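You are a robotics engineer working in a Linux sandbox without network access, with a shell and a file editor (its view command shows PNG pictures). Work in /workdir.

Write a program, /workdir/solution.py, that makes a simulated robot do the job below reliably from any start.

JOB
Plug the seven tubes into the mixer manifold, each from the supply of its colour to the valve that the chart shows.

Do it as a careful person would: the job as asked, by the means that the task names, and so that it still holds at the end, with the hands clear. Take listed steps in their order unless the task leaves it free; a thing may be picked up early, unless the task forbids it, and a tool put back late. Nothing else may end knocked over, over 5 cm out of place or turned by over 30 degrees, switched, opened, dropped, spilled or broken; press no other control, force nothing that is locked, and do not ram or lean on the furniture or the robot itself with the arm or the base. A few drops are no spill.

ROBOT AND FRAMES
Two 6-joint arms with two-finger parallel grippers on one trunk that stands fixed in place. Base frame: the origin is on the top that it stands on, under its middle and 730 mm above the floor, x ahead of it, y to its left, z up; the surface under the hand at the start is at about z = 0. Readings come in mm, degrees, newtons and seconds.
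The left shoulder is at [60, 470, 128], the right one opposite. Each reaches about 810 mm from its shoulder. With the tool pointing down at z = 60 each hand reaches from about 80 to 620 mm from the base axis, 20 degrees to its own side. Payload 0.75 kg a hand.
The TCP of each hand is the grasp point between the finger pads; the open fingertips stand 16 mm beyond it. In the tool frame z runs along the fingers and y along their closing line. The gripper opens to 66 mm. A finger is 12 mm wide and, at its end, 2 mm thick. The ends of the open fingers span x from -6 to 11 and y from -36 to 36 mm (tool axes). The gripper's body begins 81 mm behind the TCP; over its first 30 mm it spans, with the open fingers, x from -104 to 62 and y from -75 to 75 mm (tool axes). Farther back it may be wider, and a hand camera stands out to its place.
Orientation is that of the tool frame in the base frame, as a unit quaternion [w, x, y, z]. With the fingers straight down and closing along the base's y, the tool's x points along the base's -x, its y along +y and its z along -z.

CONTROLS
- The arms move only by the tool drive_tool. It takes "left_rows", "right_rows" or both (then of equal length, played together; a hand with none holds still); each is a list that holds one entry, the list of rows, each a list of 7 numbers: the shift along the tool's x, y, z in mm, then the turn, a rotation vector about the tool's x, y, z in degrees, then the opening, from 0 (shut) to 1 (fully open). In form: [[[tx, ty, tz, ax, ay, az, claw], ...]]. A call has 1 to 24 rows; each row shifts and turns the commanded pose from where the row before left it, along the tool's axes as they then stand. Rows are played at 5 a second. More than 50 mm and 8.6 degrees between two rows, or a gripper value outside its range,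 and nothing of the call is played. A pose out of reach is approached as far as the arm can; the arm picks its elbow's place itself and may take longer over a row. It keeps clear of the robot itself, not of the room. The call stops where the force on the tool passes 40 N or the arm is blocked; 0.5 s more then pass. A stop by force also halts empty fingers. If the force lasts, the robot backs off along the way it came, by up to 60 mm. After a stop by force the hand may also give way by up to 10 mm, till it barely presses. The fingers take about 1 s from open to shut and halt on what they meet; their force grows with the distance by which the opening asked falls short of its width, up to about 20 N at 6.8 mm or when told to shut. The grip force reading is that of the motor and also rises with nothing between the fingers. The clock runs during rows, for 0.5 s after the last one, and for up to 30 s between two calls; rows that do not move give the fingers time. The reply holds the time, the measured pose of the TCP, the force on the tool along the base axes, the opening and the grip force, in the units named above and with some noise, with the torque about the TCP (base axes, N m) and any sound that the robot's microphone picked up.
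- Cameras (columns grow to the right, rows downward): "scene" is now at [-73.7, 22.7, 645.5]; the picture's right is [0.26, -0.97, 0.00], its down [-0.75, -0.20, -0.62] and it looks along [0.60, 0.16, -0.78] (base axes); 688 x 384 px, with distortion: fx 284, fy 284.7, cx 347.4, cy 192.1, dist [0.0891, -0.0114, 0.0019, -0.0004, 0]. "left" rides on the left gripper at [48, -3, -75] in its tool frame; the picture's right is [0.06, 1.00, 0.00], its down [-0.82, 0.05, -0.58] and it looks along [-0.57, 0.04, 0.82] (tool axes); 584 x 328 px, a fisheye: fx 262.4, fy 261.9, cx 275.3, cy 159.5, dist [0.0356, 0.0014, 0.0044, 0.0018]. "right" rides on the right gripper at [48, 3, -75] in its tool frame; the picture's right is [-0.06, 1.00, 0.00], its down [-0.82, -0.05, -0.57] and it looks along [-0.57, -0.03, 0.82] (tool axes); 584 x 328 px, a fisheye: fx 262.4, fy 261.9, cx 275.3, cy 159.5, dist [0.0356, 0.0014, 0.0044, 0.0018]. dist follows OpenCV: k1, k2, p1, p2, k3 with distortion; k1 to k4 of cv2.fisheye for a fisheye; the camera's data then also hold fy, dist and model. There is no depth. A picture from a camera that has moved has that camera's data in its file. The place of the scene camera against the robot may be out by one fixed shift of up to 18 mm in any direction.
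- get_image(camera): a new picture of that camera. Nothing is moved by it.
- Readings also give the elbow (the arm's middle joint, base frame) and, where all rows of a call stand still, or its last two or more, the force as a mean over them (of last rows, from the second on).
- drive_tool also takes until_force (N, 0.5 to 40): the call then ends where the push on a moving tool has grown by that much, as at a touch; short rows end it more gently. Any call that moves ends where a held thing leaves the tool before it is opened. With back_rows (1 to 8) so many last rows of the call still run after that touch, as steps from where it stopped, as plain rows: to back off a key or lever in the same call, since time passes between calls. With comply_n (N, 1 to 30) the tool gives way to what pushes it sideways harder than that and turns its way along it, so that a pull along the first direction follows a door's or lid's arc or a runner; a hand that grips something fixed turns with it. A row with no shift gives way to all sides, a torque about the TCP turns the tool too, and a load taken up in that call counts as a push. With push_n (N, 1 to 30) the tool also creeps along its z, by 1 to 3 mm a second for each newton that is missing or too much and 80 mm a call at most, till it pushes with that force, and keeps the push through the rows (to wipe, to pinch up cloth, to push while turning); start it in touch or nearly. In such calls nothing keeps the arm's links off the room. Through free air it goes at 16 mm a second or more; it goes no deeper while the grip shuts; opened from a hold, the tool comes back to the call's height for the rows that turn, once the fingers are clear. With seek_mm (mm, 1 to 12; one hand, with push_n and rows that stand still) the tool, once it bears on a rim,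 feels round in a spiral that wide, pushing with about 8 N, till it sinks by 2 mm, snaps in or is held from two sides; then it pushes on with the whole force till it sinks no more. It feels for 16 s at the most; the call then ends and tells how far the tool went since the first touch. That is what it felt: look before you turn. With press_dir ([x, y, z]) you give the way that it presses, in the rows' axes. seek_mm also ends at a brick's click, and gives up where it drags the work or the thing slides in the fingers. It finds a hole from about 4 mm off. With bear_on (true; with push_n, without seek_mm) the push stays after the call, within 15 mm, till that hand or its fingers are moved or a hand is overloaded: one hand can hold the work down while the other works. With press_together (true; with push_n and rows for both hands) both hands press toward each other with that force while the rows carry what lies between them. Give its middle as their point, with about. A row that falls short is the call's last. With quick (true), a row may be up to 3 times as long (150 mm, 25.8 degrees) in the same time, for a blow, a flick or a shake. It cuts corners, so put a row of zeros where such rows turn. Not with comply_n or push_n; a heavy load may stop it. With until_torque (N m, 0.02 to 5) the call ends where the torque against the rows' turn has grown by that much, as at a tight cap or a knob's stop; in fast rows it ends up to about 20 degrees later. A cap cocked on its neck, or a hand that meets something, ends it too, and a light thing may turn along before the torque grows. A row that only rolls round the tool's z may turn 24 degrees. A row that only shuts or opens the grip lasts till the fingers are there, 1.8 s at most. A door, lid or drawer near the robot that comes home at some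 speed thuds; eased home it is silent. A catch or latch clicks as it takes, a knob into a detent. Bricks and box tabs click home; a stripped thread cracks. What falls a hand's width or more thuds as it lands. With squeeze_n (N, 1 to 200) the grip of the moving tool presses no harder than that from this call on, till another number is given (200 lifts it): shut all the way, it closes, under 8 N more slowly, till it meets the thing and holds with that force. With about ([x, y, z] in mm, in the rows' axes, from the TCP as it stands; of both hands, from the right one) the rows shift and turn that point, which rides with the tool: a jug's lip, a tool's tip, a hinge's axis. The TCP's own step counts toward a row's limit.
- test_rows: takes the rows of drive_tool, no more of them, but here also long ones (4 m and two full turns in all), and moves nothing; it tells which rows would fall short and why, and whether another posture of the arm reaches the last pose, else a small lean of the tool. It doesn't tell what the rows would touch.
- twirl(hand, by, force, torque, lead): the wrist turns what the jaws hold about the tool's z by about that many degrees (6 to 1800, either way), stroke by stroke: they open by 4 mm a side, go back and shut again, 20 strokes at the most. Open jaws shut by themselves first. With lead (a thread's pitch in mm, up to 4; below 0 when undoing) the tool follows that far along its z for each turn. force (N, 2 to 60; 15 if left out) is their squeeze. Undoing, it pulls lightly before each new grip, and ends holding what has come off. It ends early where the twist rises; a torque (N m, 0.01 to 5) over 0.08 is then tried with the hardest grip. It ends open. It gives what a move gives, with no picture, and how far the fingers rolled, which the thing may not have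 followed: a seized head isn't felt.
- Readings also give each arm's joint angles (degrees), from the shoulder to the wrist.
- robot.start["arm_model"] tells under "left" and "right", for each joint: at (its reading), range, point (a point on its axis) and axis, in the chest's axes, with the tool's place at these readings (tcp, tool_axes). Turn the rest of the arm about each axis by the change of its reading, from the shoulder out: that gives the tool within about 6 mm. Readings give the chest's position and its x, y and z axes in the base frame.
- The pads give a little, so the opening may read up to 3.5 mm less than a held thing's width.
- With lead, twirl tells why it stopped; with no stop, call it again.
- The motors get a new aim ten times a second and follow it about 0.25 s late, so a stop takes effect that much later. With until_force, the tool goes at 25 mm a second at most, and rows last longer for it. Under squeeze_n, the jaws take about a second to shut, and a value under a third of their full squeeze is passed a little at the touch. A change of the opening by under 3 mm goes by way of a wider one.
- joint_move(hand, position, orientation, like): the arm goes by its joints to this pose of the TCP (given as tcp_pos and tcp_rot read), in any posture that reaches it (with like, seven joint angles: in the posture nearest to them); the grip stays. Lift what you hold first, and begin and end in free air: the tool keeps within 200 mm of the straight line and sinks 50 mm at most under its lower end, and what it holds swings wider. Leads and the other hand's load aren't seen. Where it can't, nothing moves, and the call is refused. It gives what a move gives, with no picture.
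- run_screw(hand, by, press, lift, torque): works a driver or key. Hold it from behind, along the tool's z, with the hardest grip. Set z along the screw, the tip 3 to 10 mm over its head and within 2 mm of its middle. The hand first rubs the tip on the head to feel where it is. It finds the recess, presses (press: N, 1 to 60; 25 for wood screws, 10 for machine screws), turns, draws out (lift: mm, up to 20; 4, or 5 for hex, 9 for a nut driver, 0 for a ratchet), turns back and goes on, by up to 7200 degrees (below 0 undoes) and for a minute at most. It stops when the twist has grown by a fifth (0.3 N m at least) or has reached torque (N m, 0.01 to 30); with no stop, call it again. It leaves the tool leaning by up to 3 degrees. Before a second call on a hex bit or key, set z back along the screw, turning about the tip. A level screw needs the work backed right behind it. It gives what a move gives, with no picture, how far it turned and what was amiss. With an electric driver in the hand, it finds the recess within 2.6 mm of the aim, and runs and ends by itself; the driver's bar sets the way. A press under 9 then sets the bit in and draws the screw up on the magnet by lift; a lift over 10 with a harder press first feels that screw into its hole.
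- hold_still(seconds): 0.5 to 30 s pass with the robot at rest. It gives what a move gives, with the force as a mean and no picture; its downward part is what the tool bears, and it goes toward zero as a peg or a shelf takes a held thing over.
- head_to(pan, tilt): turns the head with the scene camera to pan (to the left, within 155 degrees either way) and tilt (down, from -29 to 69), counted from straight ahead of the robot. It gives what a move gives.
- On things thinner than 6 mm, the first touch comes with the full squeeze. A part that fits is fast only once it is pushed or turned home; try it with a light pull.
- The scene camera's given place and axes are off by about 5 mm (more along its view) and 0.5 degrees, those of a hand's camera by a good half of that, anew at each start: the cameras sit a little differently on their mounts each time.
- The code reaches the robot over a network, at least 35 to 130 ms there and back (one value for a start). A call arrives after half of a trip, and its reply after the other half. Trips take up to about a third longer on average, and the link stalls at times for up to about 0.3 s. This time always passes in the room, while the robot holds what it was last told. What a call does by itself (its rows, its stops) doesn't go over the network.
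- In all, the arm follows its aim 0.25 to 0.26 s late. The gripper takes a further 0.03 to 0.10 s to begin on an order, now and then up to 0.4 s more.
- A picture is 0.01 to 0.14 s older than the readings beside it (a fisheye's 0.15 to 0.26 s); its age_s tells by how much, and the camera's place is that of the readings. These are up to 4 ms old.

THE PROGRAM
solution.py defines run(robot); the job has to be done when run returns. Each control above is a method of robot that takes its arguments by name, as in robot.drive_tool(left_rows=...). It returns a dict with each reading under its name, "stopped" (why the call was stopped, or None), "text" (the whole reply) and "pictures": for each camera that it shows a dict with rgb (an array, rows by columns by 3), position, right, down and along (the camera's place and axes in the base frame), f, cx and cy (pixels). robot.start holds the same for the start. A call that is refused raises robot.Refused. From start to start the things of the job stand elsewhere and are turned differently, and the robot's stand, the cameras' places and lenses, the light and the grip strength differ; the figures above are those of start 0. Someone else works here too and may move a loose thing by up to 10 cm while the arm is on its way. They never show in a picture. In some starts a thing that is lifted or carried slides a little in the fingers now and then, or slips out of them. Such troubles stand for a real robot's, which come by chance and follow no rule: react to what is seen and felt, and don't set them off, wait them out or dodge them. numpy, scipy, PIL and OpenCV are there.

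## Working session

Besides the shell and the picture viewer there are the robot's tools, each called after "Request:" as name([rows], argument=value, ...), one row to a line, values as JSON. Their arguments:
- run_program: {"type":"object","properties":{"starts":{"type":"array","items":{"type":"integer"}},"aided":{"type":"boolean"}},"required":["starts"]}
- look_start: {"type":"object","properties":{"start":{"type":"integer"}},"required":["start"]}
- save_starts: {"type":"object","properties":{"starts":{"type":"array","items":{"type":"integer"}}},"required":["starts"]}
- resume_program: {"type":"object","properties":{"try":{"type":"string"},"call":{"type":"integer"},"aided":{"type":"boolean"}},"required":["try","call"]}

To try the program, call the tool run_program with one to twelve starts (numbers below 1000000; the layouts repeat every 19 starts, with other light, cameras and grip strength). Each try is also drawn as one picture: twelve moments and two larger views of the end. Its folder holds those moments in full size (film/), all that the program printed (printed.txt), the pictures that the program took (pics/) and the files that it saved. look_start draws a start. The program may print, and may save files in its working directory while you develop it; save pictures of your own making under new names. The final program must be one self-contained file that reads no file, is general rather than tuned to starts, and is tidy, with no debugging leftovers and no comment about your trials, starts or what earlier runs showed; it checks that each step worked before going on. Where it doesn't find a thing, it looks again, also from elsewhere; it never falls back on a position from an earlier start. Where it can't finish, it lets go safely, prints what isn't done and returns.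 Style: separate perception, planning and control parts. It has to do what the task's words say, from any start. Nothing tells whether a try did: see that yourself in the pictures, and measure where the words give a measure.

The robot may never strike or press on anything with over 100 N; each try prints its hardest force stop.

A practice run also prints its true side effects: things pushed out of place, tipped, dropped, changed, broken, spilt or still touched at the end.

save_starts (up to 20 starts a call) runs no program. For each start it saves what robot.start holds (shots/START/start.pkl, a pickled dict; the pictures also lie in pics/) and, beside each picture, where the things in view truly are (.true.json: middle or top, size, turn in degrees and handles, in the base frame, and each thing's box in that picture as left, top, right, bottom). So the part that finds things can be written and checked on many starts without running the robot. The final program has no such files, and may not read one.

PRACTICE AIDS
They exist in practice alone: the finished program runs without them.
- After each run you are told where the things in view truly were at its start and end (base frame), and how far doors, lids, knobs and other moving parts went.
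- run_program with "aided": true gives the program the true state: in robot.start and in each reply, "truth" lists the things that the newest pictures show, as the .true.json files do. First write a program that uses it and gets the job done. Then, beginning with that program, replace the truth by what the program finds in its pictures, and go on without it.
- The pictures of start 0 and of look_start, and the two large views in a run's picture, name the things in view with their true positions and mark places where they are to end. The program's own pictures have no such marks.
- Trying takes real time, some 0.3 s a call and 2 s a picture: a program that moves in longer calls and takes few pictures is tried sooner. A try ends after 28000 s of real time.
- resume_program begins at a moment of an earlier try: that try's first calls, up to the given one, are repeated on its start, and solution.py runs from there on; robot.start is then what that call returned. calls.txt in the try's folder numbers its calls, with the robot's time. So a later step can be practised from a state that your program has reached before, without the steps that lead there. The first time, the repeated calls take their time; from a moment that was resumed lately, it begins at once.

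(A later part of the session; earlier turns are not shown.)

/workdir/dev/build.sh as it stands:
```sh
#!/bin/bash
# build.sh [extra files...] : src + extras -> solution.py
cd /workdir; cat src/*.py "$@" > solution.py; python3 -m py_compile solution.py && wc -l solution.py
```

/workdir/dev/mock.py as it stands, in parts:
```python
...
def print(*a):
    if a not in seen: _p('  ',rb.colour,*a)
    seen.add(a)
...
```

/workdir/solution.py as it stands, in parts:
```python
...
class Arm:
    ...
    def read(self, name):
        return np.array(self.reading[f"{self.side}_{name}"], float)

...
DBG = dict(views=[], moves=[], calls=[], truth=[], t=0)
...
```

```bash
cd /workdir && rm -rf keep/src_057 && cp -r src keep/src_057 && cat src/10_camera.py src/12_chart.py src/13_tubes.py src/14_plug.py
```

```text
# ======================================================================================
# Perception
# ======================================================================================

def sample(image, uv):
    """Bilinear image values at pixel positions of any shape."""
    flat = uv.reshape(-1, 2).astype(np.float32)
    count = len(flat)
    grid = np.resize(flat, (count // 1024 + 1, 1024, 2))
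    values = cv2.remap(image, grid, None, cv2.INTER_LINEAR)
    return values.reshape((-1,) + image.shape[2:])[:count].reshape(uv.shape[:-1] + image.shape[2:])


def blur(image, sigma):
    return cv2.GaussianBlur(image.astype(np.float32), (0, 0), sigma)


class View:
    """A picture with the model of its camera."""

    def __init__(self, picture):
        self.rgb = np.asarray(picture["rgb"], np.uint8)
        u, _, vt = np.linalg.svd(np.array([picture[k] for k in ("right", "down", "along")], float).T)
        self.pose = Pose(np.array(picture["position"], float), u @ vt)
        self.focal = np.array([picture["f"], picture.get("fy", picture["f"])], float)
        self.centre = np.array([picture["cx"], picture["cy"]], float)
        self.dist = np.resize(np.append(picture.get("dist", []), np.zeros(5)), 5)
        self.fisheye = picture.get("model") == "fisheye"
        self.clear = np.pad(np.ones(np.array(self.rgb.shape[:2]) - 4, np.float32), 2)

    def project(self, points):
        x, y, z = np.moveaxis(self.pose.local(points), -1, 0)
        d = self.dist
        if self.fisheye:
            r = np.hypot(x, y) + 1e-9
            t = np.arctan2(r, z)
            t2 = t * t
            k = t * (1 + t2 * (d[0] + t2 * (d[1] + t2 * (d[2] + t2 * d[3])))) / r
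            a, b = x * k, y * k
        else:
            z = np.maximum(z, 0.5 * np.hypot(x, y))
            x, y = x / z, y / z
            r2 = x * x + y * y
            k = 1 + r2 * (d[0] + r2 * (d[1] + r2 * d[4]))
            a = x * k + 2 * d[2] * x * y + d[3] * (r2 + 2 * x * x)
            b = y * k + d[2] * (r2 + 2 * y * y) + 2 * d[3] * x * y
        return np.stack([a, b], -1) * self.focal + self.centre

    def hide_fingers(self, tool, width):
        """Marks the fingers and the rim of the lens as showing nothing of the bench."""
        corners = np.array(FINGER_OUTLINE + FINGER_OUTLINE[:1]) + width / 2 * Y
        outline = np.concatenate([np.linspace(a, b, 8) for a, b in zip(corners, corners[1:])])
        for side in (1, -1):
            polygon = [np.round(self.project(tool(outline * [1, side, 1]))).astype(np.int32)]
            cv2.fillPoly(self.clear, polygon, 0)
            cv2.polylines(self.clear, polygon, True, 0, 7)
        rows, columns = np.indices(self.clear.shape)
        self.clear[np.hypot(columns - self.centre[0], rows - self.centre[1]) > 1.15 * self.focal[0]] = 0

    def riding(self, mount):
        """The same picture with the tool frame as its frame and nothing hidden."""
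        view = copy.copy(self)
        view.balanced, view.tints = self.balanced, self.tints
        view.pose, view.clear = mount, np.ones_like(self.clear)
        return view

    def sees(self, points):
        return sample(self.clear, self.project(points)) > 0.99

    def at(self, image, points):
        return sample(image, self.project(points))

    @cached_property
    def balanced(self):
        """The picture without its colour cast, scaled so that the table nearby is about 1."""
        rgb = blur(self.rgb, 0.6)
        pixels = rgb[(self.clear > 0) & (rgb.min(-1) > 40) & (rgb.max(-1) < 250)]
        rgb /= np.median(pixels / pixels.mean(-1, keepdims=True), axis=0)
        value = rgb.max(-1)
        typical = np.percentile(value[self.clear > 0], 75)
        table = (np.ptp(rgb, axis=-1) < 0.12 * value) & (value > 0.55 * typical) & (self.clear > 0)
        light = (blur(value * table, 14) + 0.02 * typical) / (blur(table, 14) + 0.02)
        return (rgb / light[..., None]).astype(np.float32)

    @cached_property
    def tints(self):
        """For each colour, a picture of how much each pixel looks like it (0 to 1)."""
        hue, saturation, value = cv2.split(cv2.cvtColor(self.balanced, cv2.COLOR_RGB2HSV))
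        chroma = saturation * value
        spans = {"red": (-15, 9), "orange": (14, 32), "yellow": (40, 60), "green": (100, 160), "blue": (200, 235)}
        tints = {name: ramp(np.abs(wrap(hue - (a + b) / 2)), (b - a) / 2 + 6, (b - a) / 2)
                 * ramp(saturation, 0.06, 0.45) * ramp(chroma, 0.04, 0.1) for name, (a, b) in spans.items()}
        tints["blue"] *= ramp(chroma, 0.13, 0.25)

        # Brown has the hue of orange and brass that of yellow; both are duller.
        vivid = ramp(value + 0.7 * chroma, 1.0, 1.2)
        if self.fisheye:
            vivid = np.maximum(vivid, ramp(saturation, 0.63, 0.72) * ramp(chroma, 0.2, 0.35))
        orange, yellow = (cv2.dilate(blur(vivid * (tints[name] > 0.3), 0.6), np.ones((5, 5)))
                          for name in ("orange", "yellow"))
        tints["brown"] = np.minimum(tints["orange"] * (1.2 if self.fisheye else 3), 1) * (1 - orange)
        tints["orange"] *= orange
        tints["yellow"] *= 0.2 + 0.8 * yellow

        around = cv2.morphologyEx(blur(value, 1), cv2.MORPH_OPEN, np.ones((41, 41) if self.fisheye else (9, 9)))
        tints["white"] = ramp(value - np.maximum(around, 0.95), 0.06, 0.25) * ramp(saturation, 0.2, 0.1)
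        return tints


def level_grid(x_range, y_range, z, step):
    xs, ys = np.meshgrid(np.arange(*x_range, step), np.arange(*y_range, step), indexing="ij")
    return np.stack([xs, ys, np.full(xs.shape, z)], -1).astype(float)


# ---- The chart ----

def name_colours(samples):
    """Gives each of seven colour samples a different one of the seven names."""
    logs = [np.log(np.array(c) + 0.15) for c in (samples, list(PAINTS.values()))]
    seen, known = (c - c.mean(0) for c in logs)
    return [COLOURS[i] for i in linear_sum_assignment(length(seen[:, None] - known) ** 2)[1]]


def read_chart(view):
    """The chart's pose and the colours that end at valves 1 to 7; None if it is not in view."""
    paper = blur(view.balanced.min(-1), 1.0)
    beside = np.array([[0, 0, 0], [0, 25.5, 0], [0, -25.5, 0]])

    def best(feet, yaws):
        found = []
        for yaw in yaws:
            R = turn(Z, yaw) @ turn(Y, -CHART_SLOPE)
            values = view.at(paper, feet[:, None, None, None] + (DISCS[:, :, None] + beside) @ R.T)
            blank = values[..., 1:].min(-1)
            scores = (np.clip(blank - values[..., 0], -0.1, 0.8) + 0.3 * ramp(blank, 0.6, 0.9)).sum((1, 2))
            found.append((scores.max(), yaw, Pose(feet[scores.argmax()], R)))
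        return max(found, key=lambda entry: entry[0])

    _, yaw, pose = best(level_grid((250, 800), (-250, 550), 0, 8).reshape(-1, 3), range(-36, 37, 4))
    score, _, pose = best(pose.p + level_grid((-10, 11), (-10, 11), 0, 2).reshape(-1, 3), range(yaw - 4, yaw + 5))
    spots = pose(DISCS[VALVE])
    valves = name_colours(view.at(view.balanced, spots))
    legible = all(view.at(view.tints[colour], spot) > 0.3 for colour, spot in zip(valves, spots) if colour != "white")
    return (pose, valves) if legible and score > 10 else None


# ---- Loose tubes ----

@dataclass
class Tube:
    """Points every 2 mm from plug to plug, and how well each was seen."""
    colour: str
    points: np.ndarray
    seen: np.ndarray

    def direction(self, i):
        return unit(self.points[min(i + 7, len(self.points) - 1)] - self.points[max(i - 7, 0)])

    @property
    def frame(self):
        a, b = self.points[[0, -1]]
        return Pose(level(self.points.mean(0)), turn(Z, bearing(b - a)))


def straightest_run(points, weights):
    """The frame of the tube-long strip that holds the most of these table points."""
    best, frame = 0.0, None
    for angle in range(-90, 90, 3):
        R = turn(Z, angle)
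        local = (points @ R)[:, :2]
        corner = local.min(0) - 12
        cells = np.round((local - corner) / 4).astype(int)
        found = np.zeros(cells.max(0) + 4)
        np.maximum.at(found, tuple(cells.T), weights)
        found = ndimage.maximum_filter1d(found, 5, axis=1) + 0.2 * found
        runs = ndimage.uniform_filter1d(found, 65, axis=0, mode="constant")
        if runs.max() > best:
            middle = corner + 4 * np.array(np.unravel_index(runs.argmax(), runs.shape))
            best, frame = runs.max(), Pose(R @ np.append(middle, 0), R)
    return frame


def tube_tint(view, colour, manifold, chart):
    """The colour's picture without what is printed on the chart and the manifold."""
    def rectangle(pose, xs, ys):
        corners = [(xs[i], ys[j], 0) for i, j in ((0, 0), (0, 1), (1, 1), (1, 0), (0, 0))]
        return pose(np.concatenate([np.linspace(a, b, 12) for a, b in zip(corners, corners[1:])]))

    def paint_over(outline, value):
        cv2.fillPoly(tint, [np.clip(view.project(outline), -1e4, 1e4).astype(np.int32)], value)

    margin = 4 if view.fisheye else 14
    outlines = [rectangle(chart, (8 - margin, CHART_LENGTH), np.add(CHART_SIDES, (-margin, margin)))]
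    outlines += list(manifold(SOCKETS[SUPPLY, :, None] + (RING_RADIUS + margin / 2) * heading(np.arange(0, 360, 30))))
    tint = view.tints[colour].copy()
    for outline in outlines:
        paint_over(outline, 0)
    if colour == "white":
        # White is printed all over the manifold, so a white tube there is only a faint chance.
        paint_over(rectangle(manifold, *np.outer(MANIFOLD_HALF + margin, (-1, 1))), 0.09)
    return blur(tint, 1.5 if view.fisheye else 0.5)


def agreed_tint(views, tints, points):
    """The least tint that the views show at each point; a point that some cannot see counts less."""
    seen = np.array([view.sees(points) for view in views])
    values = np.array([view.at(tint, points) for view, tint in zip(views, tints)])
    return np.where(seen, values, 1).min(0) * np.sqrt(seen.mean(0))


def trace_tube(views, colour, frame, manifold, chart, top=52):
    """Follows a tube near the x axis of frame; two views or more also give its height, up to top."""
    heights = np.arange(3, top, 2.0) if len(views) > 1 else [5.0]
    cells = frame(np.stack(np.meshgrid(np.arange(-200, 201, 2.0), np.arange(-45, 46, 1.0), heights,
                                       indexing="ij"), -1))
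    evidence = partial(agreed_tint, views, [tube_tint(view, colour, manifold, chart) for view in views])

    # The best smooth path through the cells, by dynamic programming.
    gains = evidence(cells) - 0.002 * cells[..., 2]
    bend = -np.hypot(*np.meshgrid([0.1, 0, 0.1], [0.06, 0, 0.06]))
    for i in range(1, len(gains)):
        gains[i] += ndimage.grey_dilation(gains[i - 1], structure=bend, mode="nearest")
    places = np.stack(np.indices(gains.shape[1:]), -1)
    path, cost = [], 0
    for gain, slab in zip(gains[::-1], cells[::-1]):
        place = np.unravel_index((gain - cost).argmax(), gain.shape)
        path.append(slab[place])
        jump = np.abs(places - place)
        cost = length(jump * [0.06, 0.1]) + 1e3 * (jump.max(-1) > 1)
    path = ndimage.gaussian_filter1d(np.array(path[::-1]), 3, axis=0, mode="nearest")
    along = np.append(0, np.cumsum(length(np.diff(path, axis=0))))
    path = np.column_stack([np.interp(np.arange(0, along[-1], 2.0), along, c) for c in path.T])

    # The tube is the stretch of that path that has a plug's width at both ends.
    seen = evidence(path)
    broad = np.minimum(*(evidence(path + side * frame.R[:, 1]) for side in (-4.5, 4.5)))
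    count = int(PLUG_SPACING / 2)
    total = np.append(0, np.cumsum(np.minimum(seen, 0.5)))
    plugs = ndimage.uniform_filter1d(broad, 11)
    first = max(range(6, len(path) - count - 7),
                key=lambda i: total[i + count + 6] - total[i - 5] + 8 * (plugs[i] + plugs[i + count]))
    part = slice(first, first + count + 1)
    return Tube(colour, path[part], seen[part]) if np.mean(seen[part] > 0.2) > 0.2 else None


def find_tube(view, colour, manifold, chart, whereabouts):
    """Searches the table for the tube of this colour, first near these points; None if it is not seen."""
    grid = level_grid((-20, BACK_WALL), (-420, 630), 5.0, 2.0).reshape(-1, 3)
    tint = view.at(tube_tint(view, colour, manifold, chart) * view.clear, grid)
    marked = tint > 0.15
    if marked.sum() < 30:
        return None
    nearness = 0.15 + ramp(cKDTree(whereabouts).query(grid[marked])[0], 450, 250)
    return trace_tube([view], colour, straightest_run(grid[marked], nearness * tint[marked]), manifold, chart)


def colour_break(view, tube, other):
    """How far the picture departs from a tube's own colour where the other tube crosses it."""
    uv, seen = view.project(tube.points), view.sees(tube.points)
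    gaps = length(uv[:, None] - view.project(other.points)).min(1)
    crossing = gaps.argmin()
    if gaps[crossing] > 3 or not seen[crossing]:
        return 0.0
    shades = sample(view.balanced, uv)
    nearby = np.argsort(np.abs(np.arange(len(uv)) - crossing) + 1e3 * ((gaps < 8) | ~seen))[:10]
    return length(shades[crossing] - np.median(shades[nearby], axis=0))


def still_there(view, tube, spot):
    """Whether a close picture shows the tube near spot where it was traced."""
    distances = length(level(tube.points - spot))
    close = distances < min(35, 8 + distances[[0, -1]].min())
    points = tube.points[close & view.sees(tube.points) & (tube.seen > 0.1)]
    tint = cv2.dilate(view.tints[tube.colour], np.ones((11, 11)))
    return np.sum(view.at(tint, points) > 0.25) > 0.5 * len(points)


# ---- Plugs ----

def plug_edges():
    """Points on a plug's edges: place, direction, normals of the two faces, painted, sharp."""
    rows = []
    bands = [(z, BODY_RADIUS, 1, 1) for z in (-8.5, -3, 3, 8.5)]
    bands += [(-15, 4.3, 1, 0), (-22, 2.9, 1, 0), (-28, 2.9, 1, 0), (15, 3.7, 0, 0), (20, 3.7, 0, 0)]
    for angle in range(0, 360, 45):
        face, corner, next_face = heading(angle + np.array([0, 22.5, 45]))
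        rows += [(z * Z + 1.082 * radius * corner, Z, face, next_face, painted, sharp)
                 for z, radius, painted, sharp in bands]
        across = np.cross(Z, face)
        rows += [(BODY_HALF * end + BODY_RADIUS * face + shift * across, across, face, end, 1, 1)
                 for end in (Z, -Z) for shift in (-1.5, 1.5)]
    return [np.array(column, np.float32) for column in zip(*rows)]


PLUG_EDGES = plug_edges()


def plug_scores(views, colour, places, turns, gap):
    """How well plugs at these poses match the edges and colours seen gap mm to either side."""
    points, along, first, second, painted, sharp = PLUG_EDGES
    total = 0.0
    for view in views:
        to_eye = np.einsum("ni,nij->nj", view.pose.p - places, turns)[:, None] - points
        facing = ((to_eye * first).sum(-1) > 0).astype(int) + ((to_eye * second).sum(-1) > 0)
        n, k = np.nonzero((facing == 1) | ((facing == 2) & (sharp > 0)))
        outline, ray = facing[n, k] == 1, to_eye[n, k]
        outward = np.cross(along[k], unit(ray))
        weight = (0.3 + 0.7 * length(outward)) * np.where(outline, 1.0, 0.35 * ramp(gap, 1.2, 0.6))
        outward = unit(outward) * np.sign((outward * (first + second)[k]).sum(-1, keepdims=True))
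        outward *= np.maximum(gap, length(ray) / view.focal[0])[:, None]
        pairs = np.einsum("nij,snj->sni", turns[n], [points[k] - outward, points[k] + outward]) + places[n]
        uv = view.project(pairs)
        (inner, outer), tint = sample(view.balanced, uv), sample(view.tints[colour], uv)
        step = length(inner - outer) / (length(inner + outer) / 2 + 0.2)
        edge = step / (step + 0.15)
        if colour == "white":
            fits = ramp(np.ptp(inner, axis=-1) / (inner.max(-1) + 0.01), 0.3, 0.15) * ramp(inner.max(-1), 0.3, 0.55)
            match = 1.3 * edge * fits + 0.4 * tint[0] - 0.4 * outline * tint[1]
        else:
            match = edge * ramp(tint[0], 0, 0.4) + 0.6 * outline * (tint[0] - tint[1])
        match = np.where(painted[k] > 0, match, 0.5 * edge)
        seen = sample(view.clear, uv).min(0)
        total += np.bincount(n, weight * seen * match, len(places)) / np.bincount(n, weight, len(places))
    return total / len(views)


def fit_plug(views, colour, guesses, spread, doubt=None, score=plug_scores):
    """The best plug pose near the guesses, and its score.

    spread gives the first search steps along and about the plug's axes (mm, degrees);
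    doubt(places, turns) is taken off the scores.
    """
    random = np.random.default_rng(0)
    places, turns = np.array([g.p for g in guesses]), np.array([g.R for g in guesses])
    for shrink in np.geomspace(1, 0.06, 14):
        parents = random.integers(len(places), size=300)
        steps = random.normal(size=(len(parents), 6)) * spread * shrink ** np.repeat([1, 0.75], 3)
        places = np.vstack([places, places[parents] + np.einsum("nij,nj->ni", turns[parents], steps[:, :3])])
        turns = np.vstack([turns, turns[parents] @ turn_by(steps[:, 3:])])
        scores = score(views, colour, places, turns, gap=2.2 * shrink)
        order = np.argsort((doubt(places, turns) if doubt else 0) - scores)[:int(8 + 40 * shrink)]
        places, turns = places[order], turns[order]
    return Pose(places[0], turns[0]), scores[order[0]]


def plug_axes(pin, up=Z):
    y = unit(np.cross(pin, up))
    return np.stack([np.cross(y, unit(pin)), y, unit(pin)], -1)


def near(guess, scales):
    """A doubt that grows with the distance from guess, along and about its axes."""
    def doubt(places, turns):
        errors = np.hstack([guess.local(places), turn_vector(guess.R.T @ turns)]) / scales
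        return 0.02 * (np.sqrt(1 + errors ** 2) - 1).sum(-1)
    return doubt


def find_lying_plug(views, tube):
    """The plug at the left end of a tube on the table."""
    end, inner = (0, 12) if tube.points[0, 1] > tube.points[-1, 1] else (-1, -13)
    guess = Pose(level(tube.points[end], BODY_RADIUS), plug_axes(level(tube.points[end] - tube.points[inner])))
    return fit_plug(views, tube.colour, [guess], (2, 2, 5, 6, 4, 8), near(guess, (1.5, 5, 12, 12, 4, 10)))[0]


def straightened(views, tube):
    """A tube whose middle is hidden, as a straight line on the table between its two plugs."""
    ends = tube.points[[0, -1]]
    guesses = [Pose(level(a, 12), plug_axes(level(a - b))) for a, b in (ends, ends[::-1])]
    plugs = [fit_plug(views, tube.colour, [guess], (4, 4, 6, 6, 6, 12), near(guess, (10, 10, 15, 15, 15, 45)))[0]
             for guess in guesses]
    return Tube(tube.colour, level(np.linspace(plugs[0].p, plugs[1].p, len(tube.points)), TUBE_RADIUS), tube.seen)


def trace_standing_tube(views, colour, seat, solid_distance):
    """Grows the smooth course from a seated plug that distant views agree on best; None if none shows."""
    tints = [blur(cv2.dilate(view.tints[colour], np.ones((3, 3))), 1.5 if view.fisheye else 0.5) for view in views]
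    random, count = np.random.default_rng(0), 31
    step = PLUG_SPACING / (count + 4)
    courses, scores = seat(np.outer(np.arange(5), -step * Z))[None], np.zeros(1)
    for _ in range(count):
        parents = random.integers(len(courses), size=15000)
        ahead = unit(courses[parents, -1] - courses[parents, -2])
        bent = unit(ahead + 0.2 * random.normal(size=ahead.shape))
        ends = courses[parents, -1] + step * bent
        singly = np.mean([view.at(tint, ends) * view.sees(ends) for view, tint in zip(views, tints)], axis=0)
        grown = (scores[parents] + agreed_tint(views, tints, ends) + 0.5 * singly - 2.5 * length(bent - ahead) ** 2
                 - 5 * (np.minimum(solid_distance(ends), ends[:, 2]) < 2))
        order = np.argsort(-grown)
        _, distinct = np.unique(np.round(np.hstack([ends / 4.5, bent / 0.4]))[order], axis=0, return_index=True)
        kept = order[np.sort(distinct)[:1200]]
        courses, scores = np.hstack([courses[parents[kept]], ends[kept, None]]), grown[kept]
    if scores[0] < 0.3 * count:
        return None
    return ndimage.zoom(courses[0], (step / 2, 1), order=1)


def find_hanging_plug(views, colour, course, solid_distance):
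    """Searches the space round the end of a course for the plug; None if it is not there."""
    end, ahead = course[-1], unit(course[-1] - course[-20])
    span = np.arange(-42, 43, 3.0)
    grid = np.stack(np.meshgrid(span, span, span), -1).reshape(-1, 3) + end
    grid = grid[np.minimum(solid_distance(grid), grid[:, 2]) > 5]
    for view in views:
        marks = view.tints[colour]
        if colour == "white":
            value = view.balanced.min(-1)
            marks = cv2.morphologyEx(blur(value, 1), cv2.MORPH_GRADIENT, np.ones((21, 21))) * 3 * (value > 0.5)
        grid = grid[view.at(blur(marks, 2) * view.clear, grid) > 0.45]
        if not len(grid):
            return None
    found = []
    for tilt, part in product((-20, 5, 30), np.array_split(grid, len(grid) // 2000 + 1)):
        turns = np.tile(plug_axes(ahead) @ turn(Y, -tilt), (len(part), 1, 1))
        found += zip(plug_scores(views, colour, part, turns, gap=2.5), part, turns)
    found.sort(key=lambda entry: -entry[0])
    fits, doubt = [], near(Pose(end, plug_axes(ahead)), (15, 10, 20, 10, 15, np.inf))
    while found and len(fits) < 3:
        close = [length(p - found[0][1]) < 12 for _, p, _ in found[:3000]]
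        guesses = [Pose(p, R) for (_, p, R), is_close in zip(found, close) if is_close][:10]
        fits.append(fit_plug(views, colour, guesses, (2, 2, 2.5, 12, 12, 20), doubt))
        found = [entry for entry, is_close in zip(found, close) if not is_close]
    return max(fits, key=lambda fit: fit[1] - doubt(fit[0].p[None], fit[0].R[None])[0])[0]


def refit_plug(views, colour, plug):
    """A plug's pose from more views; its place along its axis is the least certain."""
    fits = [fit_plug(views, colour, [plug.backed(shift)], (2, 2, 2, 6, 6, 12)) for shift in (0, 8, -8)]
    return max(fits, key=lambda fit: fit[1])[0]


def held_edges():
    """The edges of a plug seen from behind and a little from +x: place, direction, weight."""
    rows = []
    for z, radius, widest, step, shifts, weight in ((BODY_HALF, BODY_RADIUS, 45, 45, (-2, 0, 2), 1.3),
                                                    (-BODY_HALF, BODY_RADIUS, 135, 45, (-2, 0, 2), 1.0),
                                                    (-BODY_HALF, 5.2, 90, 30, (0,), 0.6),
                                                    (SLEEVE_END, 3.6, 60, 30, (0,), 0.6)):
        for face in heading(np.arange(-widest, widest + 1, step)):
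            across = np.cross(Z, face)
            rows += [(z * Z + radius * face + shift * across, across, weight) for shift in shifts]
    rows += [(z * Z + 1.082 * BODY_RADIUS * heading(angle), Z, 0.5)
             for z in (-6, 0, 6) for angle in (-67.5, -22.5, 22.5, 67.5)]
    return [np.array(column) for column in zip(*rows)]


HELD_EDGES = held_edges()
HELD_FACES = np.array([BODY_RADIUS * heading(angle) + z * Z for angle in (-45, 0, 45) for z in np.linspace(-7, 7, 6)])


def held_scores(views, colour, places, turns, gap):
    """As plug_scores, for a plug between the fingers; its side faces must be in sight and even."""
    points, along, weight = HELD_EDGES
    total = 0.0
    for view in views:
        uv, ahead, faces = (view.project(np.einsum("nij,kj->nki", turns, p) + places[:, None])
                            for p in (points, points + along, HELD_FACES))
        across = unit((ahead - uv)[..., ::-1] * [1, -1]) * max(1.0, 1.5 * gap)
        a, b = sample(view.balanced, uv + across), sample(view.balanced, uv - across)
        step = length(a - b) / (length(a + b) / 2 + 0.2)
        edge = step / (step + 0.15)
        shades = sample(view.balanced, faces).reshape(len(places), 3, -1, 3)
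        uneven = length(np.ptp(shades, axis=2)) / (length(shades.mean(2)) + 0.2)
        painted = sample(view.tints[colour], faces).reshape(len(places), 3, -1).mean(2)
        in_sight = ramp(np.sum((view.pose.p - places) * turns[:, :, 0], -1), 12, 22)
        edge[:, :9] *= np.repeat(in_sight[:, None] * ramp(uneven, 1.0, 0.15) * (0.8 + 0.4 * painted), 3, axis=1)
        total += edge @ weight / weight.sum()
    return total / len(views)


def find_held_plug(views, colour, guess):
    """Between the pads a plug can only slide and pitch."""
    return fit_plug(views, colour, [guess], (1.5, 0.4, 2, 0.3, 6, 0.5), near(guess, (5, 1, 2, 1, 8, 2)), held_scores)
```

```bash
cd /workdir && bash dev/build.sh && awk 'length>120' solution.py; python3 -m pyflakes solution.py 2>&1 | head; python3 - <<'EOF'
import ast,re
s=open('/workdir/solution.py').read(); t=ast.parse(s)
names=[n.name for n in ast.walk(t) if isinstance(n,(ast.FunctionDef,ast.ClassDef))]
for n in t.body:
    if isinstance(n,ast.Assign):
        names+=[x.id for tg in n.targets for x in ast.walk(tg) if isinstance(x,ast.Name)]
    if isinstance(n,(ast.Import,ast.ImportFrom)): names+=[a.asname or a.name for a in n.names]
print([n for n in names if len(re.findall(r'\b'+n+r'\b',s))<2])
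print(re.findall(r'truth|open\(|pickle|imwrite|imread|DBG|TODO',s))
EOF
```

```text
1938 solution.py
python3.13: No module named pyflakes
['run', '__call__', '__mul__']
[]
```

```bash
cd /workdir && md5sum solution.py && cp solution.py keep/solution_058.py && python3 -c "
L=[2,5,6,7,8,14,17,1,4,9,10,12]
print([19*(700+131*i)+l for i,l in enumerate(L)])
L=[0,3,11,13,15,16,18,6,8,14,2,17]
print([19*(3000+977*i)+l for i,l in enumerate(L)])"
```

```text
b1b495e78b849d3681edeb00089ec6a4  solution.py
[13302, 15794, 18284, 20774, 23264, 25759, 28251, 30724, 33216, 35710, 38200, 40691]
[57000, 75566, 94137, 112702, 131267, 149831, 168396, 186947, 205512, 224081, 242632, 261210]
```

Request:
run_program(starts=[13302,15794,18284,20774,23264,25759,28251,30724,33216,35710,38200,40691], aided=false)

```text
start 13302: the program ran to its end; ended at 1126 s after 753 calls; force stops 0; side effects: none; picture: runs/058_start13302/film.png
truly, at the start (base frame, mm): brown tube middle [285.0, 392.0, 24.0]; brown plug middle [223.0, 496.0, 8.0], turned -149.0 degrees; brown plug middle [345.0, 287.0, 42.0], turned -151.0 degrees; white tube middle [340.0, -124.0, 5.0]; white plug middle [221.0, -99.0, 7.0], turned 78.0 degrees; white plug middle [460.0, -149.0, 7.0], turned 78.0 degrees; yellow tube middle [305.0, 405.0, 11.0]; yellow plug middle [199.0, 345.0, 8.0], turned -61.0 degrees; yellow plug middle [410.0, 467.0, 7.0], turned -59.0 degrees; green tube middle [389.0, 1.0, 5.0]; green plug middle [267.0, 5.0, 7.0], turned 88.0 degrees; green plug middle [510.0, -3.0, 7.0], turned 88.0 degrees; orange tube middle [367.0, 387.0, 6.0]; orange plug middle [245.0, 392.0, 8.0], turned -4.0 degrees; orange plug middle [489.0, 375.0, 8.0], turned 174.0 degrees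; blue tube middle [288.0, -24.0, 5.0]
truly, at the end (base frame, mm): brown tube middle [384.0, 268.0, 104.0]; brown plug middle [415.0, 308.0, 40.0], turned 91.0 degrees; brown plug middle [349.0, 227.0, 40.0], turned 37.0 degrees; white tube middle [378.0, 288.0, 106.0]; white plug middle [418.0, 270.0, 40.0], turned 180.0 degrees; white plug middle [343.0, 303.0, 41.0], turned -17.0 degrees; yellow tube middle [389.0, 211.0, 106.0]; yellow plug middle [352.0, 189.0, 40.0], turned 138.0 degrees; yellow plug middle [422.0, 232.0, 40.0], turned 1.0 degrees; green tube middle [389.0, 230.0, 103.0]; green plug middle [424.0, 194.0, 40.0], turned -180.0 degrees; green plug middle [346.0, 264.0, 40.0], turned -11.0 degrees; orange tube middle [395.0, 118.0, 105.0]; orange plug middle [362.0, 76.0, 40.0], turned -177.0 degrees; orange plug middle [427.0, 156.0, 40.0], turned 2.0 degrees; blue tube middle [389.0, 133.0, 105.0]
All seven tubes are plugged in as the chart shows.

start 15794: the program ran to its end; ended at 1043 s after 649 calls; force stops 0; side effects: none; picture: runs/058_start15794/film.png
truly, at the start (base frame, mm): brown tube middle [194.0, 357.0, 6.0]; brown plug middle [82.0, 309.0, 7.0], turned 115.0 degrees; brown plug middle [310.0, 397.0, 7.0], turned 109.0 degrees; white tube middle [284.0, -105.0, 5.0]; white plug middle [162.0, -110.0, 7.0], turned 92.0 degrees; white plug middle [406.0, -101.0, 7.0], turned 92.0 degrees; yellow tube middle [322.0, 554.0, 5.0]; yellow plug middle [201.0, 569.0, 7.0], turned 83.0 degrees; yellow plug middle [443.0, 539.0, 7.0], turned 83.0 degrees; green tube middle [238.0, 20.0, 5.0]; green plug middle [116.0, 35.0, 7.0], turned 83.0 degrees; green plug middle [359.0, 6.0, 7.0], turned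 83.0 degrees; orange tube middle [206.0, 354.0, 9.0]; orange plug middle [84.0, 346.0, 8.0], turned 95.0 degrees; orange plug middle [328.0, 357.0, 8.0], turned 90.0 degrees; blue tube middle [281.0, -41.0, 5.0]
truly, at the end (base frame, mm): brown tube middle [274.0, 254.0, 105.0]; brown plug middle [235.0, 220.0, 40.0], turned 146.0 degrees; brown plug middle [313.0, 288.0, 40.0], turned 1.0 degrees; white tube middle [271.0, 271.0, 105.0]; white plug middle [310.0, 251.0, 41.0], turned -179.0 degrees; white plug middle [241.0, 295.0, 40.0], turned 5.0 degrees; yellow tube middle [271.0, 199.0, 106.0]; yellow plug middle [231.0, 182.0, 40.0], turned 173.0 degrees; yellow plug middle [307.0, 213.0, 40.0], turned -44.0 degrees; green tube middle [273.0, 213.0, 103.0]; green plug middle [303.0, 175.0, 40.0], turned -1.0 degrees; green plug middle [238.0, 257.0, 41.0], turned -171.0 degrees; orange tube middle [262.0, 104.0, 105.0]; orange plug middle [222.0, 69.0, 40.0], turned -142.0 degrees; orange plug middle [300.0, 137.0, 41.0], turned -42.0 degrees; blue tube middle [258.0, 125.0, 106.0]
All seven tubes are plugged in as the chart shows.

start 18284: the program ran to its end; ended at 1018 s after 677 calls; force stops 0; side effects: none; picture: runs/058_start18284/film.png
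truly, at the start (base frame, mm): brown tube middle [385.0, 415.0, 5.0]; brown plug middle [263.0, 415.0, 7.0], turned 90.0 degrees; brown plug middle [507.0, 415.0, 7.0], turned 90.0 degrees; white tube middle [422.0, -111.0, 5.0]; white plug middle [301.0, -96.0, 7.0], turned 83.0 degrees; white plug middle [543.0, -127.0, 7.0], turned 83.0 degrees; yellow tube middle [307.0, 477.0, 5.0]; yellow plug middle [191.0, 438.0, 7.0], turned 108.0 degrees; yellow plug middle [423.0, 514.0, 7.0], turned 108.0 degrees; green tube middle [358.0, -5.0, 5.0]; green plug middle [236.0, -7.0, 7.0], turned 91.0 degrees; green plug middle [480.0, -3.0, 7.0], turned 91.0 degrees; orange tube middle [388.0, 354.0, 5.0]; orange plug middle [266.0, 348.0, 7.0], turned 92.0 degrees; orange plug middle [510.0, 359.0, 7.0], turned 92.0 degrees; blue tube middle [463.0, -74.0, 5.0]
truly, at the end (base frame, mm): brown tube middle [435.0, 262.0, 105.0]; brown plug middle [395.0, 226.0, 41.0], turned -158.0 degrees; brown plug middle [473.0, 295.0, 40.0], turned -22.0 degrees; white tube middle [432.0, 278.0, 105.0]; white plug middle [470.0, 257.0, 40.0], turned -156.0 degrees; white plug middle [401.0, 302.0, 40.0], turned -25.0 degrees; yellow tube middle [431.0, 205.0, 106.0]; yellow plug middle [392.0, 188.0, 40.0], turned -141.0 degrees; yellow plug middle [467.0, 220.0, 40.0], turned -23.0 degrees; green tube middle [434.0, 224.0, 103.0]; green plug middle [464.0, 182.0, 40.0], turned -161.0 degrees; green plug middle [398.0, 264.0, 41.0], turned -4.0 degrees; orange tube middle [422.0, 110.0, 105.0]; orange plug middle [382.0, 75.0, 41.0], turned -105.0 degrees; orange plug middle [460.0, 143.0, 40.0], turned -75.0 degrees; blue tube middle [418.0, 128.0, 106.0]
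All seven tubes are plugged in as the chart shows.

start 20774: the program ran to its end; ended at 1076 s after 712 calls; force stops 0; side effects: none; picture: runs/058_start20774/film.png
truly, at the start (base frame, mm): brown tube middle [308.0, 441.0, 11.0]; brown plug middle [200.0, 497.0, 11.0], turned 25.0 degrees; brown plug middle [419.0, 391.0, 9.0], turned 50.0 degrees; white tube middle [358.0, -98.0, 5.0]; white plug middle [236.0, -103.0, 7.0], turned 93.0 degrees; white plug middle [480.0, -92.0, 7.0], turned 93.0 degrees; yellow tube middle [313.0, 441.0, 6.0]; yellow plug middle [205.0, 384.0, 7.0], turned 119.0 degrees; yellow plug middle [420.0, 498.0, 7.0], turned 117.0 degrees; green tube middle [303.0, 39.0, 5.0]; green plug middle [193.0, 92.0, 7.0], turned 61.0 degrees; green plug middle [418.0, -2.0, 7.0], turned 74.0 degrees; orange tube middle [450.0, 389.0, 5.0]; orange plug middle [330.0, 367.0, 7.0], turned 99.0 degrees; orange plug middle [569.0, 414.0, 7.0], turned 102.0 degrees; blue tube middle [460.0, -73.0, 5.0]
truly, at the end (base frame, mm): brown tube middle [375.0, 266.0, 105.0]; brown plug middle [338.0, 228.0, 41.0], turned -179.0 degrees; brown plug middle [411.0, 301.0, 40.0], turned 1.0 degrees; white tube middle [372.0, 282.0, 105.0]; white plug middle [411.0, 263.0, 41.0], turned -180.0 degrees; white plug middle [339.0, 303.0, 40.0], turned -7.0 degrees; yellow tube middle [374.0, 209.0, 107.0]; yellow plug middle [336.0, 189.0, 41.0], turned -136.0 degrees; yellow plug middle [410.0, 226.0, 41.0], turned -42.0 degrees; green tube middle [377.0, 228.0, 103.0]; green plug middle [409.0, 188.0, 41.0], turned 133.0 degrees; green plug middle [338.0, 265.0, 40.0], turned 66.0 degrees; orange tube middle [373.0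, 112.0, 105.0]; orange plug middle [334.0, 76.0, 40.0], turned -90.0 degrees; orange plug middle [408.0, 149.0, 40.0], turned -87.0 degrees; blue tube middle [368.0, 132.0, 105.0]
All seven tubes are plugged in as the chart shows.

start 23264: the program ran to its end; ended at 1263 s after 799 calls; force stops 0; side effects: none; picture: runs/058_start23264/film.png
truly, at the start (base frame, mm): brown tube middle [220.0, 338.0, 6.0]; brown plug middle [109.0, 288.0, 7.0], turned 114.0 degrees; brown plug middle [331.0, 388.0, 8.0], turned 115.0 degrees; white tube middle [267.0, -117.0, 6.0]; white plug middle [160.0, -176.0, 7.0], turned 118.0 degrees; white plug middle [374.0, -58.0, 8.0], turned 120.0 degrees; yellow tube middle [409.0, 530.0, 5.0]; yellow plug middle [287.0, 522.0, 7.0], turned 94.0 degrees; yellow plug middle [531.0, 538.0, 7.0], turned 94.0 degrees; green tube middle [329.0, 115.0, 6.0]; green plug middle [207.0, 115.0, 21.0], turned 89.0 degrees; green plug middle [453.0, 116.0, 18.0], turned 94.0 degrees; orange tube middle [315.0, 374.0, 5.0]; orange plug middle [193.0, 379.0, 7.0], turned 88.0 degrees; orange plug middle [437.0, 369.0, 7.0], turned 88.0 degrees; blue tube middle [331.0, -79.0, 5.0]
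truly, at the end (base frame, mm): brown tube middle [336.0, 276.0, 104.0]; brown plug middle [297.0, 238.0, 40.0], turned -168.0 degrees; brown plug middle [371.0, 310.0, 40.0], turned -45.0 degrees; white tube middle [331.0, 294.0, 106.0]; white plug middle [370.0, 273.0, 41.0], turned 180.0 degrees; white plug middle [299.0, 314.0, 40.0], turned -21.0 degrees; yellow tube middle [332.0, 219.0, 106.0]; yellow plug middle [295.0, 199.0, 41.0], turned -126.0 degrees; yellow plug middle [368.0, 235.0, 40.0], turned -44.0 degrees; green tube middle [336.0, 237.0, 103.0]; green plug middle [367.0, 197.0, 40.0], turned 134.0 degrees; green plug middle [298.0, 275.0, 40.0], turned 81.0 degrees; orange tube middle [329.0, 123.0, 105.0]; orange plug middle [291.0, 86.0, 40.0], turned -178.0 degrees; orange plug middle [365.0, 158.0, 41.0], turned 1.0 degrees; blue tube middle [326.0, 139.0, 105.0]
All seven tubes are plugged in as the chart shows.

start 25759: the program ran to its end; ended at 1356 s after 856 calls; force stops 0; side effects: none; picture: runs/058_start25759/film.png
truly, at the start (base frame, mm): brown tube middle [288.0, 309.0, 30.0]; brown plug middle [224.0, 210.0, 11.0], turned 138.0 degrees; brown plug middle [355.0, 407.0, 11.0], turned 152.0 degrees; white tube middle [405.0, -131.0, 5.0]; white plug middle [284.0, -126.0, 7.0], turned 87.0 degrees; white plug middle [527.0, -137.0, 7.0], turned 87.0 degrees; yellow tube middle [307.0, 474.0, 5.0]; yellow plug middle [192.0, 433.0, 7.0], turned 110.0 degrees; yellow plug middle [422.0, 516.0, 7.0], turned 110.0 degrees; green tube middle [375.0, 18.0, 24.0]; green plug middle [266.0, 69.0, 43.0], turned 67.0 degrees; green plug middle [486.0, -30.0, 9.0], turned 69.0 degrees; orange tube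 middle [382.0, 397.0, 5.0]; orange plug middle [261.0, 406.0, 8.0], turned 84.0 degrees; orange plug middle [504.0, 390.0, 7.0], turned 88.0 degrees; blue tube middle [362.0, 10.0, 4.0]
truly, at the end (base frame, mm): brown tube middle [351.0, 284.0, 104.0]; brown plug middle [312.0, 247.0, 40.0], turned 180.0 degrees; brown plug middle [387.0, 319.0, 40.0], turned -44.0 degrees; white tube middle [347.0, 302.0, 105.0]; white plug middle [385.0, 282.0, 41.0], turned -180.0 degrees; white plug middle [315.0, 323.0, 40.0], turned 13.0 degrees; yellow tube middle [349.0, 227.0, 106.0]; yellow plug middle [309.0, 209.0, 41.0], turned 170.0 degrees; yellow plug middle [384.0, 244.0, 40.0], turned -44.0 degrees; green tube middle [351.0, 246.0, 104.0]; green plug middle [382.0, 206.0, 41.0], turned 179.0 degrees; green plug middle [313.0, 285.0, 41.0], turned 28.0 degrees; orange tube middle [342.0, 133.0, 105.0]; orange plug middle [304.0, 96.0, 40.0], turned -179.0 degrees; orange plug middle [379.0, 167.0, 41.0], turned 2.0 degrees; blue tube middle [340.0, 148.0, 105.0]
All seven tubes are plugged in as the chart shows.

start 28251: the program ran to its end; ended at 1103 s after 704 calls; force stops 0; side effects: none; picture: runs/058_start28251/film.png
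truly, at the start (base frame, mm): brown tube middle [525.0, 453.0, 7.0]; brown plug middle [407.0, 484.0, 8.0], turned 74.0 degrees; brown plug middle [644.0, 426.0, 7.0], turned 78.0 degrees; white tube middle [335.0, -122.0, 5.0]; white plug middle [218.0, -158.0, 7.0], turned 107.0 degrees; white plug middle [451.0, -86.0, 7.0], turned 107.0 degrees; yellow tube middle [299.0, 489.0, 5.0]; yellow plug middle [179.0, 468.0, 7.0], turned 100.0 degrees; yellow plug middle [420.0, 510.0, 7.0], turned 99.0 degrees; green tube middle [313.0, -11.0, 5.0]; green plug middle [191.0, -15.0, 7.0], turned 92.0 degrees; green plug middle [435.0, -7.0, 7.0], turned 92.0 degrees; orange tube middle [550.0, 445.0, 12.0]; orange plug middle [464.0, 358.0, 8.0], turned -135.0 degrees; orange plug middle [642.0, 523.0, 8.0], turned 40.0 degrees; blue tube middle [467.0, -63.0, 5.0]
truly, at the end (base frame, mm): brown tube middle [424.0, 264.0, 105.0]; brown plug middle [382.0, 230.0, 41.0], turned 144.0 degrees; brown plug middle [464.0, 294.0, 40.0], turned 10.0 degrees; white tube middle [423.0, 281.0, 105.0]; white plug middle [459.0, 257.0, 41.0], turned -168.0 degrees; white plug middle [393.0, 304.0, 40.0], turned -19.0 degrees; yellow tube middle [417.0, 207.0, 106.0]; yellow plug middle [377.0, 191.0, 41.0], turned 167.0 degrees; yellow plug middle [454.0, 219.0, 40.0], turned -33.0 degrees; green tube middle [422.0, 225.0, 103.0]; green plug middle [449.0, 182.0, 40.0], turned -170.0 degrees; green plug middle [387.0, 267.0, 40.0], turned -14.0 degrees; orange tube middle [403.0, 113.0, 105.0]; orange plug middle [362.0, 79.0, 40.0], turned 170.0 degrees; orange plug middle [443.0, 143.0, 41.0], turned 6.0 degrees; blue tube middle [402.0, 129.0, 105.0]
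All seven tubes are plugged in as the chart shows.

start 30724: the program ran to its end; ended at 1028 s after 659 calls; force stops 0; side effects: none; picture: runs/058_start30724/film.png
truly, at the start (base frame, mm): brown tube middle [455.0, 437.0, 5.0]; brown plug middle [335.0, 417.0, 7.0], turned 98.0 degrees; brown plug middle [575.0, 462.0, 7.0], turned 102.0 degrees; white tube middle [505.0, -88.0, 5.0]; white plug middle [386.0, -116.0, 7.0], turned 101.0 degrees; white plug middle [621.0, -52.0, 7.0], turned 109.0 degrees; yellow tube middle [294.0, 508.0, 6.0]; yellow plug middle [214.0, 416.0, 7.0], turned 140.0 degrees; yellow plug middle [381.0, 593.0, 7.0], turned 133.0 degrees; green tube middle [324.0, -5.0, 5.0]; green plug middle [209.0, -44.0, 7.0], turned 111.0 degrees; green plug middle [442.0, 27.0, 7.0], turned 103.0 degrees; orange tube middle [304.0, 340.0, 5.0]; orange plug middle [189.0, 302.0, 7.0], turned 108.0 degrees; orange plug middle [420.0, 379.0, 7.0], turned 108.0 degrees; blue tube middle [409.0, -25.0, 5.0]
truly, at the end (base frame, mm): brown tube middle [340.0, 259.0, 105.0]; brown plug middle [305.0, 219.0, 40.0], turned 164.0 degrees; brown plug middle [372.0, 299.0, 41.0], turned -43.0 degrees; white tube middle [333.0, 274.0, 105.0]; white plug middle [374.0, 261.0, 40.0], turned 89.0 degrees; white plug middle [300.0, 295.0, 41.0], turned 144.0 degrees; yellow tube middle [343.0, 203.0, 106.0]; yellow plug middle [306.0, 181.0, 40.0], turned 135.0 degrees; yellow plug middle [377.0, 223.0, 41.0], turned 1.0 degrees; green tube middle [344.0, 221.0, 103.0]; green plug middle [379.0, 185.0, 40.0], turned 179.0 degrees; green plug middle [302.0, 257.0, 40.0], turned 0.0 degrees; orange tube middle [348.0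, 109.0, 105.0]; orange plug middle [314.0, 68.0, 40.0], turned -179.0 degrees; orange plug middle [381.0, 147.0, 41.0], turned 3.0 degrees; blue tube middle [343.0, 125.0, 105.0]
All seven tubes are plugged in as the chart shows.

start 33216: the program ran to its end; ended at 1077 s after 709 calls; force stops 0; side effects: none; picture: runs/058_start33216/film.png
truly, at the start (base frame, mm): brown tube middle [315.0, 451.0, 5.0]; brown plug middle [206.0, 506.0, 7.0], turned 62.0 degrees; brown plug middle [425.0, 397.0, 7.0], turned 65.0 degrees; white tube middle [373.0, -126.0, 5.0]; white plug middle [253.0, -148.0, 7.0], turned 100.0 degrees; white plug middle [493.0, -104.0, 7.0], turned 100.0 degrees; yellow tube middle [307.0, 462.0, 8.0]; yellow plug middle [229.0, 369.0, 8.0], turned -38.0 degrees; yellow plug middle [392.0, 550.0, 8.0], turned -46.0 degrees; green tube middle [347.0, 21.0, 5.0]; green plug middle [225.0, 32.0, 7.0], turned 85.0 degrees; green plug middle [468.0, 10.0, 7.0], turned 85.0 degrees; orange tube middle [385.0, 368.0, 5.0]; orange plug middle [263.0, 367.0, 7.0], turned 91.0 degrees; orange plug middle [507.0, 368.0, 7.0], turned 90.0 degrees; blue tube middle [271.0, -2.0, 5.0]
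truly, at the end (base frame, mm): brown tube middle [361.0, 269.0, 105.0]; brown plug middle [332.0, 224.0, 40.0], turned -170.0 degrees; brown plug middle [387.0, 312.0, 41.0], turned -42.0 degrees; white tube middle [352.0, 286.0, 105.0]; white plug middle [395.0, 275.0, 40.0], turned 180.0 degrees; white plug middle [316.0, 298.0, 40.0], turned -24.0 degrees; yellow tube middle [372.0, 214.0, 106.0]; yellow plug middle [339.0, 186.0, 40.0], turned 155.0 degrees; yellow plug middle [402.0, 238.0, 40.0], turned -1.0 degrees; green tube middle [371.0, 231.0, 103.0]; green plug middle [410.0, 200.0, 40.0], turned -179.0 degrees; green plug middle [324.0, 261.0, 41.0], turned -1.0 degrees; orange tube middle [390.0, 121.0, 105.0]; orange plug middle [362.0, 75.0, 41.0], turned -170.0 degrees; orange plug middle [417.0, 163.0, 40.0], turned 2.0 degrees; blue tube middle [383.0, 135.0, 105.0]
All seven tubes are plugged in as the chart shows.

start 35710: the program ran to its end; ended at 981 s after 642 calls; force stops 0; side effects: none; picture: runs/058_start35710/film.png
truly, at the start (base frame, mm): brown tube middle [268.0, 371.0, 5.0]; brown plug middle [147.0, 356.0, 7.0], turned 97.0 degrees; brown plug middle [389.0, 387.0, 7.0], turned 97.0 degrees; white tube middle [457.0, -84.0, 5.0]; white plug middle [335.0, -87.0, 7.0], turned 91.0 degrees; white plug middle [579.0, -81.0, 7.0], turned 91.0 degrees; yellow tube middle [333.0, 509.0, 5.0]; yellow plug middle [211.0, 511.0, 7.0], turned 89.0 degrees; yellow plug middle [455.0, 506.0, 7.0], turned 89.0 degrees; green tube middle [372.0, 9.0, 5.0]; green plug middle [250.0, 3.0, 7.0], turned 93.0 degrees; green plug middle [493.0, 15.0, 7.0], turned 93.0 degrees; orange tube middle [352.0,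 402.0, 5.0]; orange plug middle [232.0, 421.0, 7.0], turned 81.0 degrees; orange plug middle [473.0, 384.0, 7.0], turned 81.0 degrees; blue tube middle [266.0, -49.0, 5.0]
truly, at the end (base frame, mm): brown tube middle [354.0, 263.0, 105.0]; brown plug middle [309.0, 235.0, 40.0], turned -178.0 degrees; brown plug middle [398.0, 289.0, 41.0], turned -44.0 degrees; white tube middle [355.0, 280.0, 105.0]; white plug middle [389.0, 253.0, 40.0], turned -179.0 degrees; white plug middle [329.0, 308.0, 40.0], turned -33.0 degrees; yellow tube middle [341.0, 207.0, 106.0]; yellow plug middle [299.0, 198.0, 40.0], turned -119.0 degrees; yellow plug middle [379.0, 216.0, 40.0], turned -43.0 degrees; green tube middle [346.0, 224.0, 103.0]; green plug middle [369.0, 179.0, 40.0], turned -137.0 degrees; green plug middle [319.0, 272.0, 41.0], turned -44.0 degrees; orange tube middle [315.0, 116.0, 105.0]; orange plug middle [270.0, 89.0, 40.0], turned -104.0 degrees; orange plug middle [358.0, 142.0, 41.0], turned -88.0 degrees; blue tube middle [315.0, 135.0, 106.0]
All seven tubes are plugged in as the chart shows.

start 38200: the program ran to its end; ended at 1009 s after 676 calls; force stops 0; side effects: none; picture: runs/058_start38200/film.png
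truly, at the start (base frame, mm): brown tube middle [457.0, 434.0, 5.0]; brown plug middle [335.0, 423.0, 7.0], turned 95.0 degrees; brown plug middle [578.0, 444.0, 7.0], turned 95.0 degrees; white tube middle [465.0, -65.0, 5.0]; white plug middle [344.0, -77.0, 7.0], turned 95.0 degrees; white plug middle [587.0, -54.0, 7.0], turned 95.0 degrees; yellow tube middle [443.0, 509.0, 5.0]; yellow plug middle [321.0, 515.0, 7.0], turned 86.0 degrees; yellow plug middle [565.0, 507.0, 7.0], turned 90.0 degrees; green tube middle [316.0, 39.0, 6.0]; green plug middle [211.0, 100.0, 7.0], turned 58.0 degrees; green plug middle [428.0, -9.0, 7.0], turned 68.0 degrees; orange tube middle [321.0, 351.0, 5.0]; orange plug middle [200.0, 349.0, 7.0], turned 91.0 degrees; orange plug middle [443.0, 353.0, 7.0], turned 91.0 degrees; blue tube middle [259.0, -13.0, 5.0]
truly, at the end (base frame, mm): brown tube middle [376.0, 262.0, 105.0]; brown plug middle [341.0, 221.0, 41.0], turned -156.0 degrees; brown plug middle [409.0, 300.0, 40.0], turned -33.0 degrees; white tube middle [369.0, 278.0, 106.0]; white plug middle [411.0, 263.0, 41.0], turned -160.0 degrees; white plug middle [336.0, 297.0, 41.0], turned -33.0 degrees; yellow tube middle [379.0, 205.0, 106.0]; yellow plug middle [343.0, 183.0, 40.0], turned -126.0 degrees; yellow plug middle [413.0, 225.0, 40.0], turned -29.0 degrees; green tube middle [380.0, 223.0, 103.0]; green plug middle [415.0, 187.0, 40.0], turned -166.0 degrees; green plug middle [339.0, 259.0, 40.0], turned -14.0 degrees; orange tube middle [385.0, 108.0, 105.0]; orange plug middle [350.0, 69.0, 41.0], turned -104.0 degrees; orange plug middle [417.0, 148.0, 40.0], turned -74.0 degrees; blue tube middle [377.0, 126.0, 106.0]
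All seven tubes are plugged in as the chart shows.

start 40691: the program ran to its end; ended at 991 s after 663 calls; force stops 0; side effects: none; picture: runs/058_start40691/film.png
truly, at the start (base frame, mm): brown tube middle [307.0, 444.0, 5.0]; brown plug middle [192.0, 485.0, 7.0], turned 70.0 degrees; brown plug middle [421.0, 401.0, 7.0], turned 70.0 degrees; white tube middle [403.0, -107.0, 5.0]; white plug middle [286.0, -140.0, 7.0], turned 105.0 degrees; white plug middle [520.0, -73.0, 7.0], turned 105.0 degrees; yellow tube middle [472.0, 530.0, 5.0]; yellow plug middle [350.0, 536.0, 7.0], turned 86.0 degrees; yellow plug middle [594.0, 529.0, 7.0], turned 91.0 degrees; green tube middle [391.0, 14.0, 5.0]; green plug middle [269.0, 21.0, 7.0], turned 86.0 degrees; green plug middle [512.0, 6.0, 7.0], turned 86.0 degrees; orange tube middle [380.0, 347.0, 5.0]; orange plug middle [259.0, 332.0, 7.0], turned 97.0 degrees; orange plug middle [501.0, 361.0, 7.0], turned 97.0 degrees; blue tube middle [363.0, -87.0, 7.0]
truly, at the end (base frame, mm): brown tube middle [400.0, 254.0, 105.0]; brown plug middle [363.0, 218.0, 40.0], turned -159.0 degrees; brown plug middle [439.0, 289.0, 41.0], turned -38.0 degrees; white tube middle [398.0, 272.0, 105.0]; white plug middle [437.0, 252.0, 40.0], turned -179.0 degrees; white plug middle [367.0, 294.0, 41.0], turned -2.0 degrees; yellow tube middle [398.0, 198.0, 106.0]; yellow plug middle [360.0, 180.0, 40.0], turned -120.0 degrees; yellow plug middle [435.0, 214.0, 40.0], turned -44.0 degrees; green tube middle [400.0, 214.0, 103.0]; green plug middle [433.0, 176.0, 40.0], turned -45.0 degrees; green plug middle [365.0, 256.0, 40.0], turned -126.0 degrees; orange tube middle [393.0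, 103.0, 105.0]; orange plug middle [354.0, 67.0, 40.0], turned -132.0 degrees; orange plug middle [430.0, 137.0, 40.0], turned -42.0 degrees; blue tube middle [390.0, 121.0, 105.0]
All seven tubes are plugged in as the chart shows.
```

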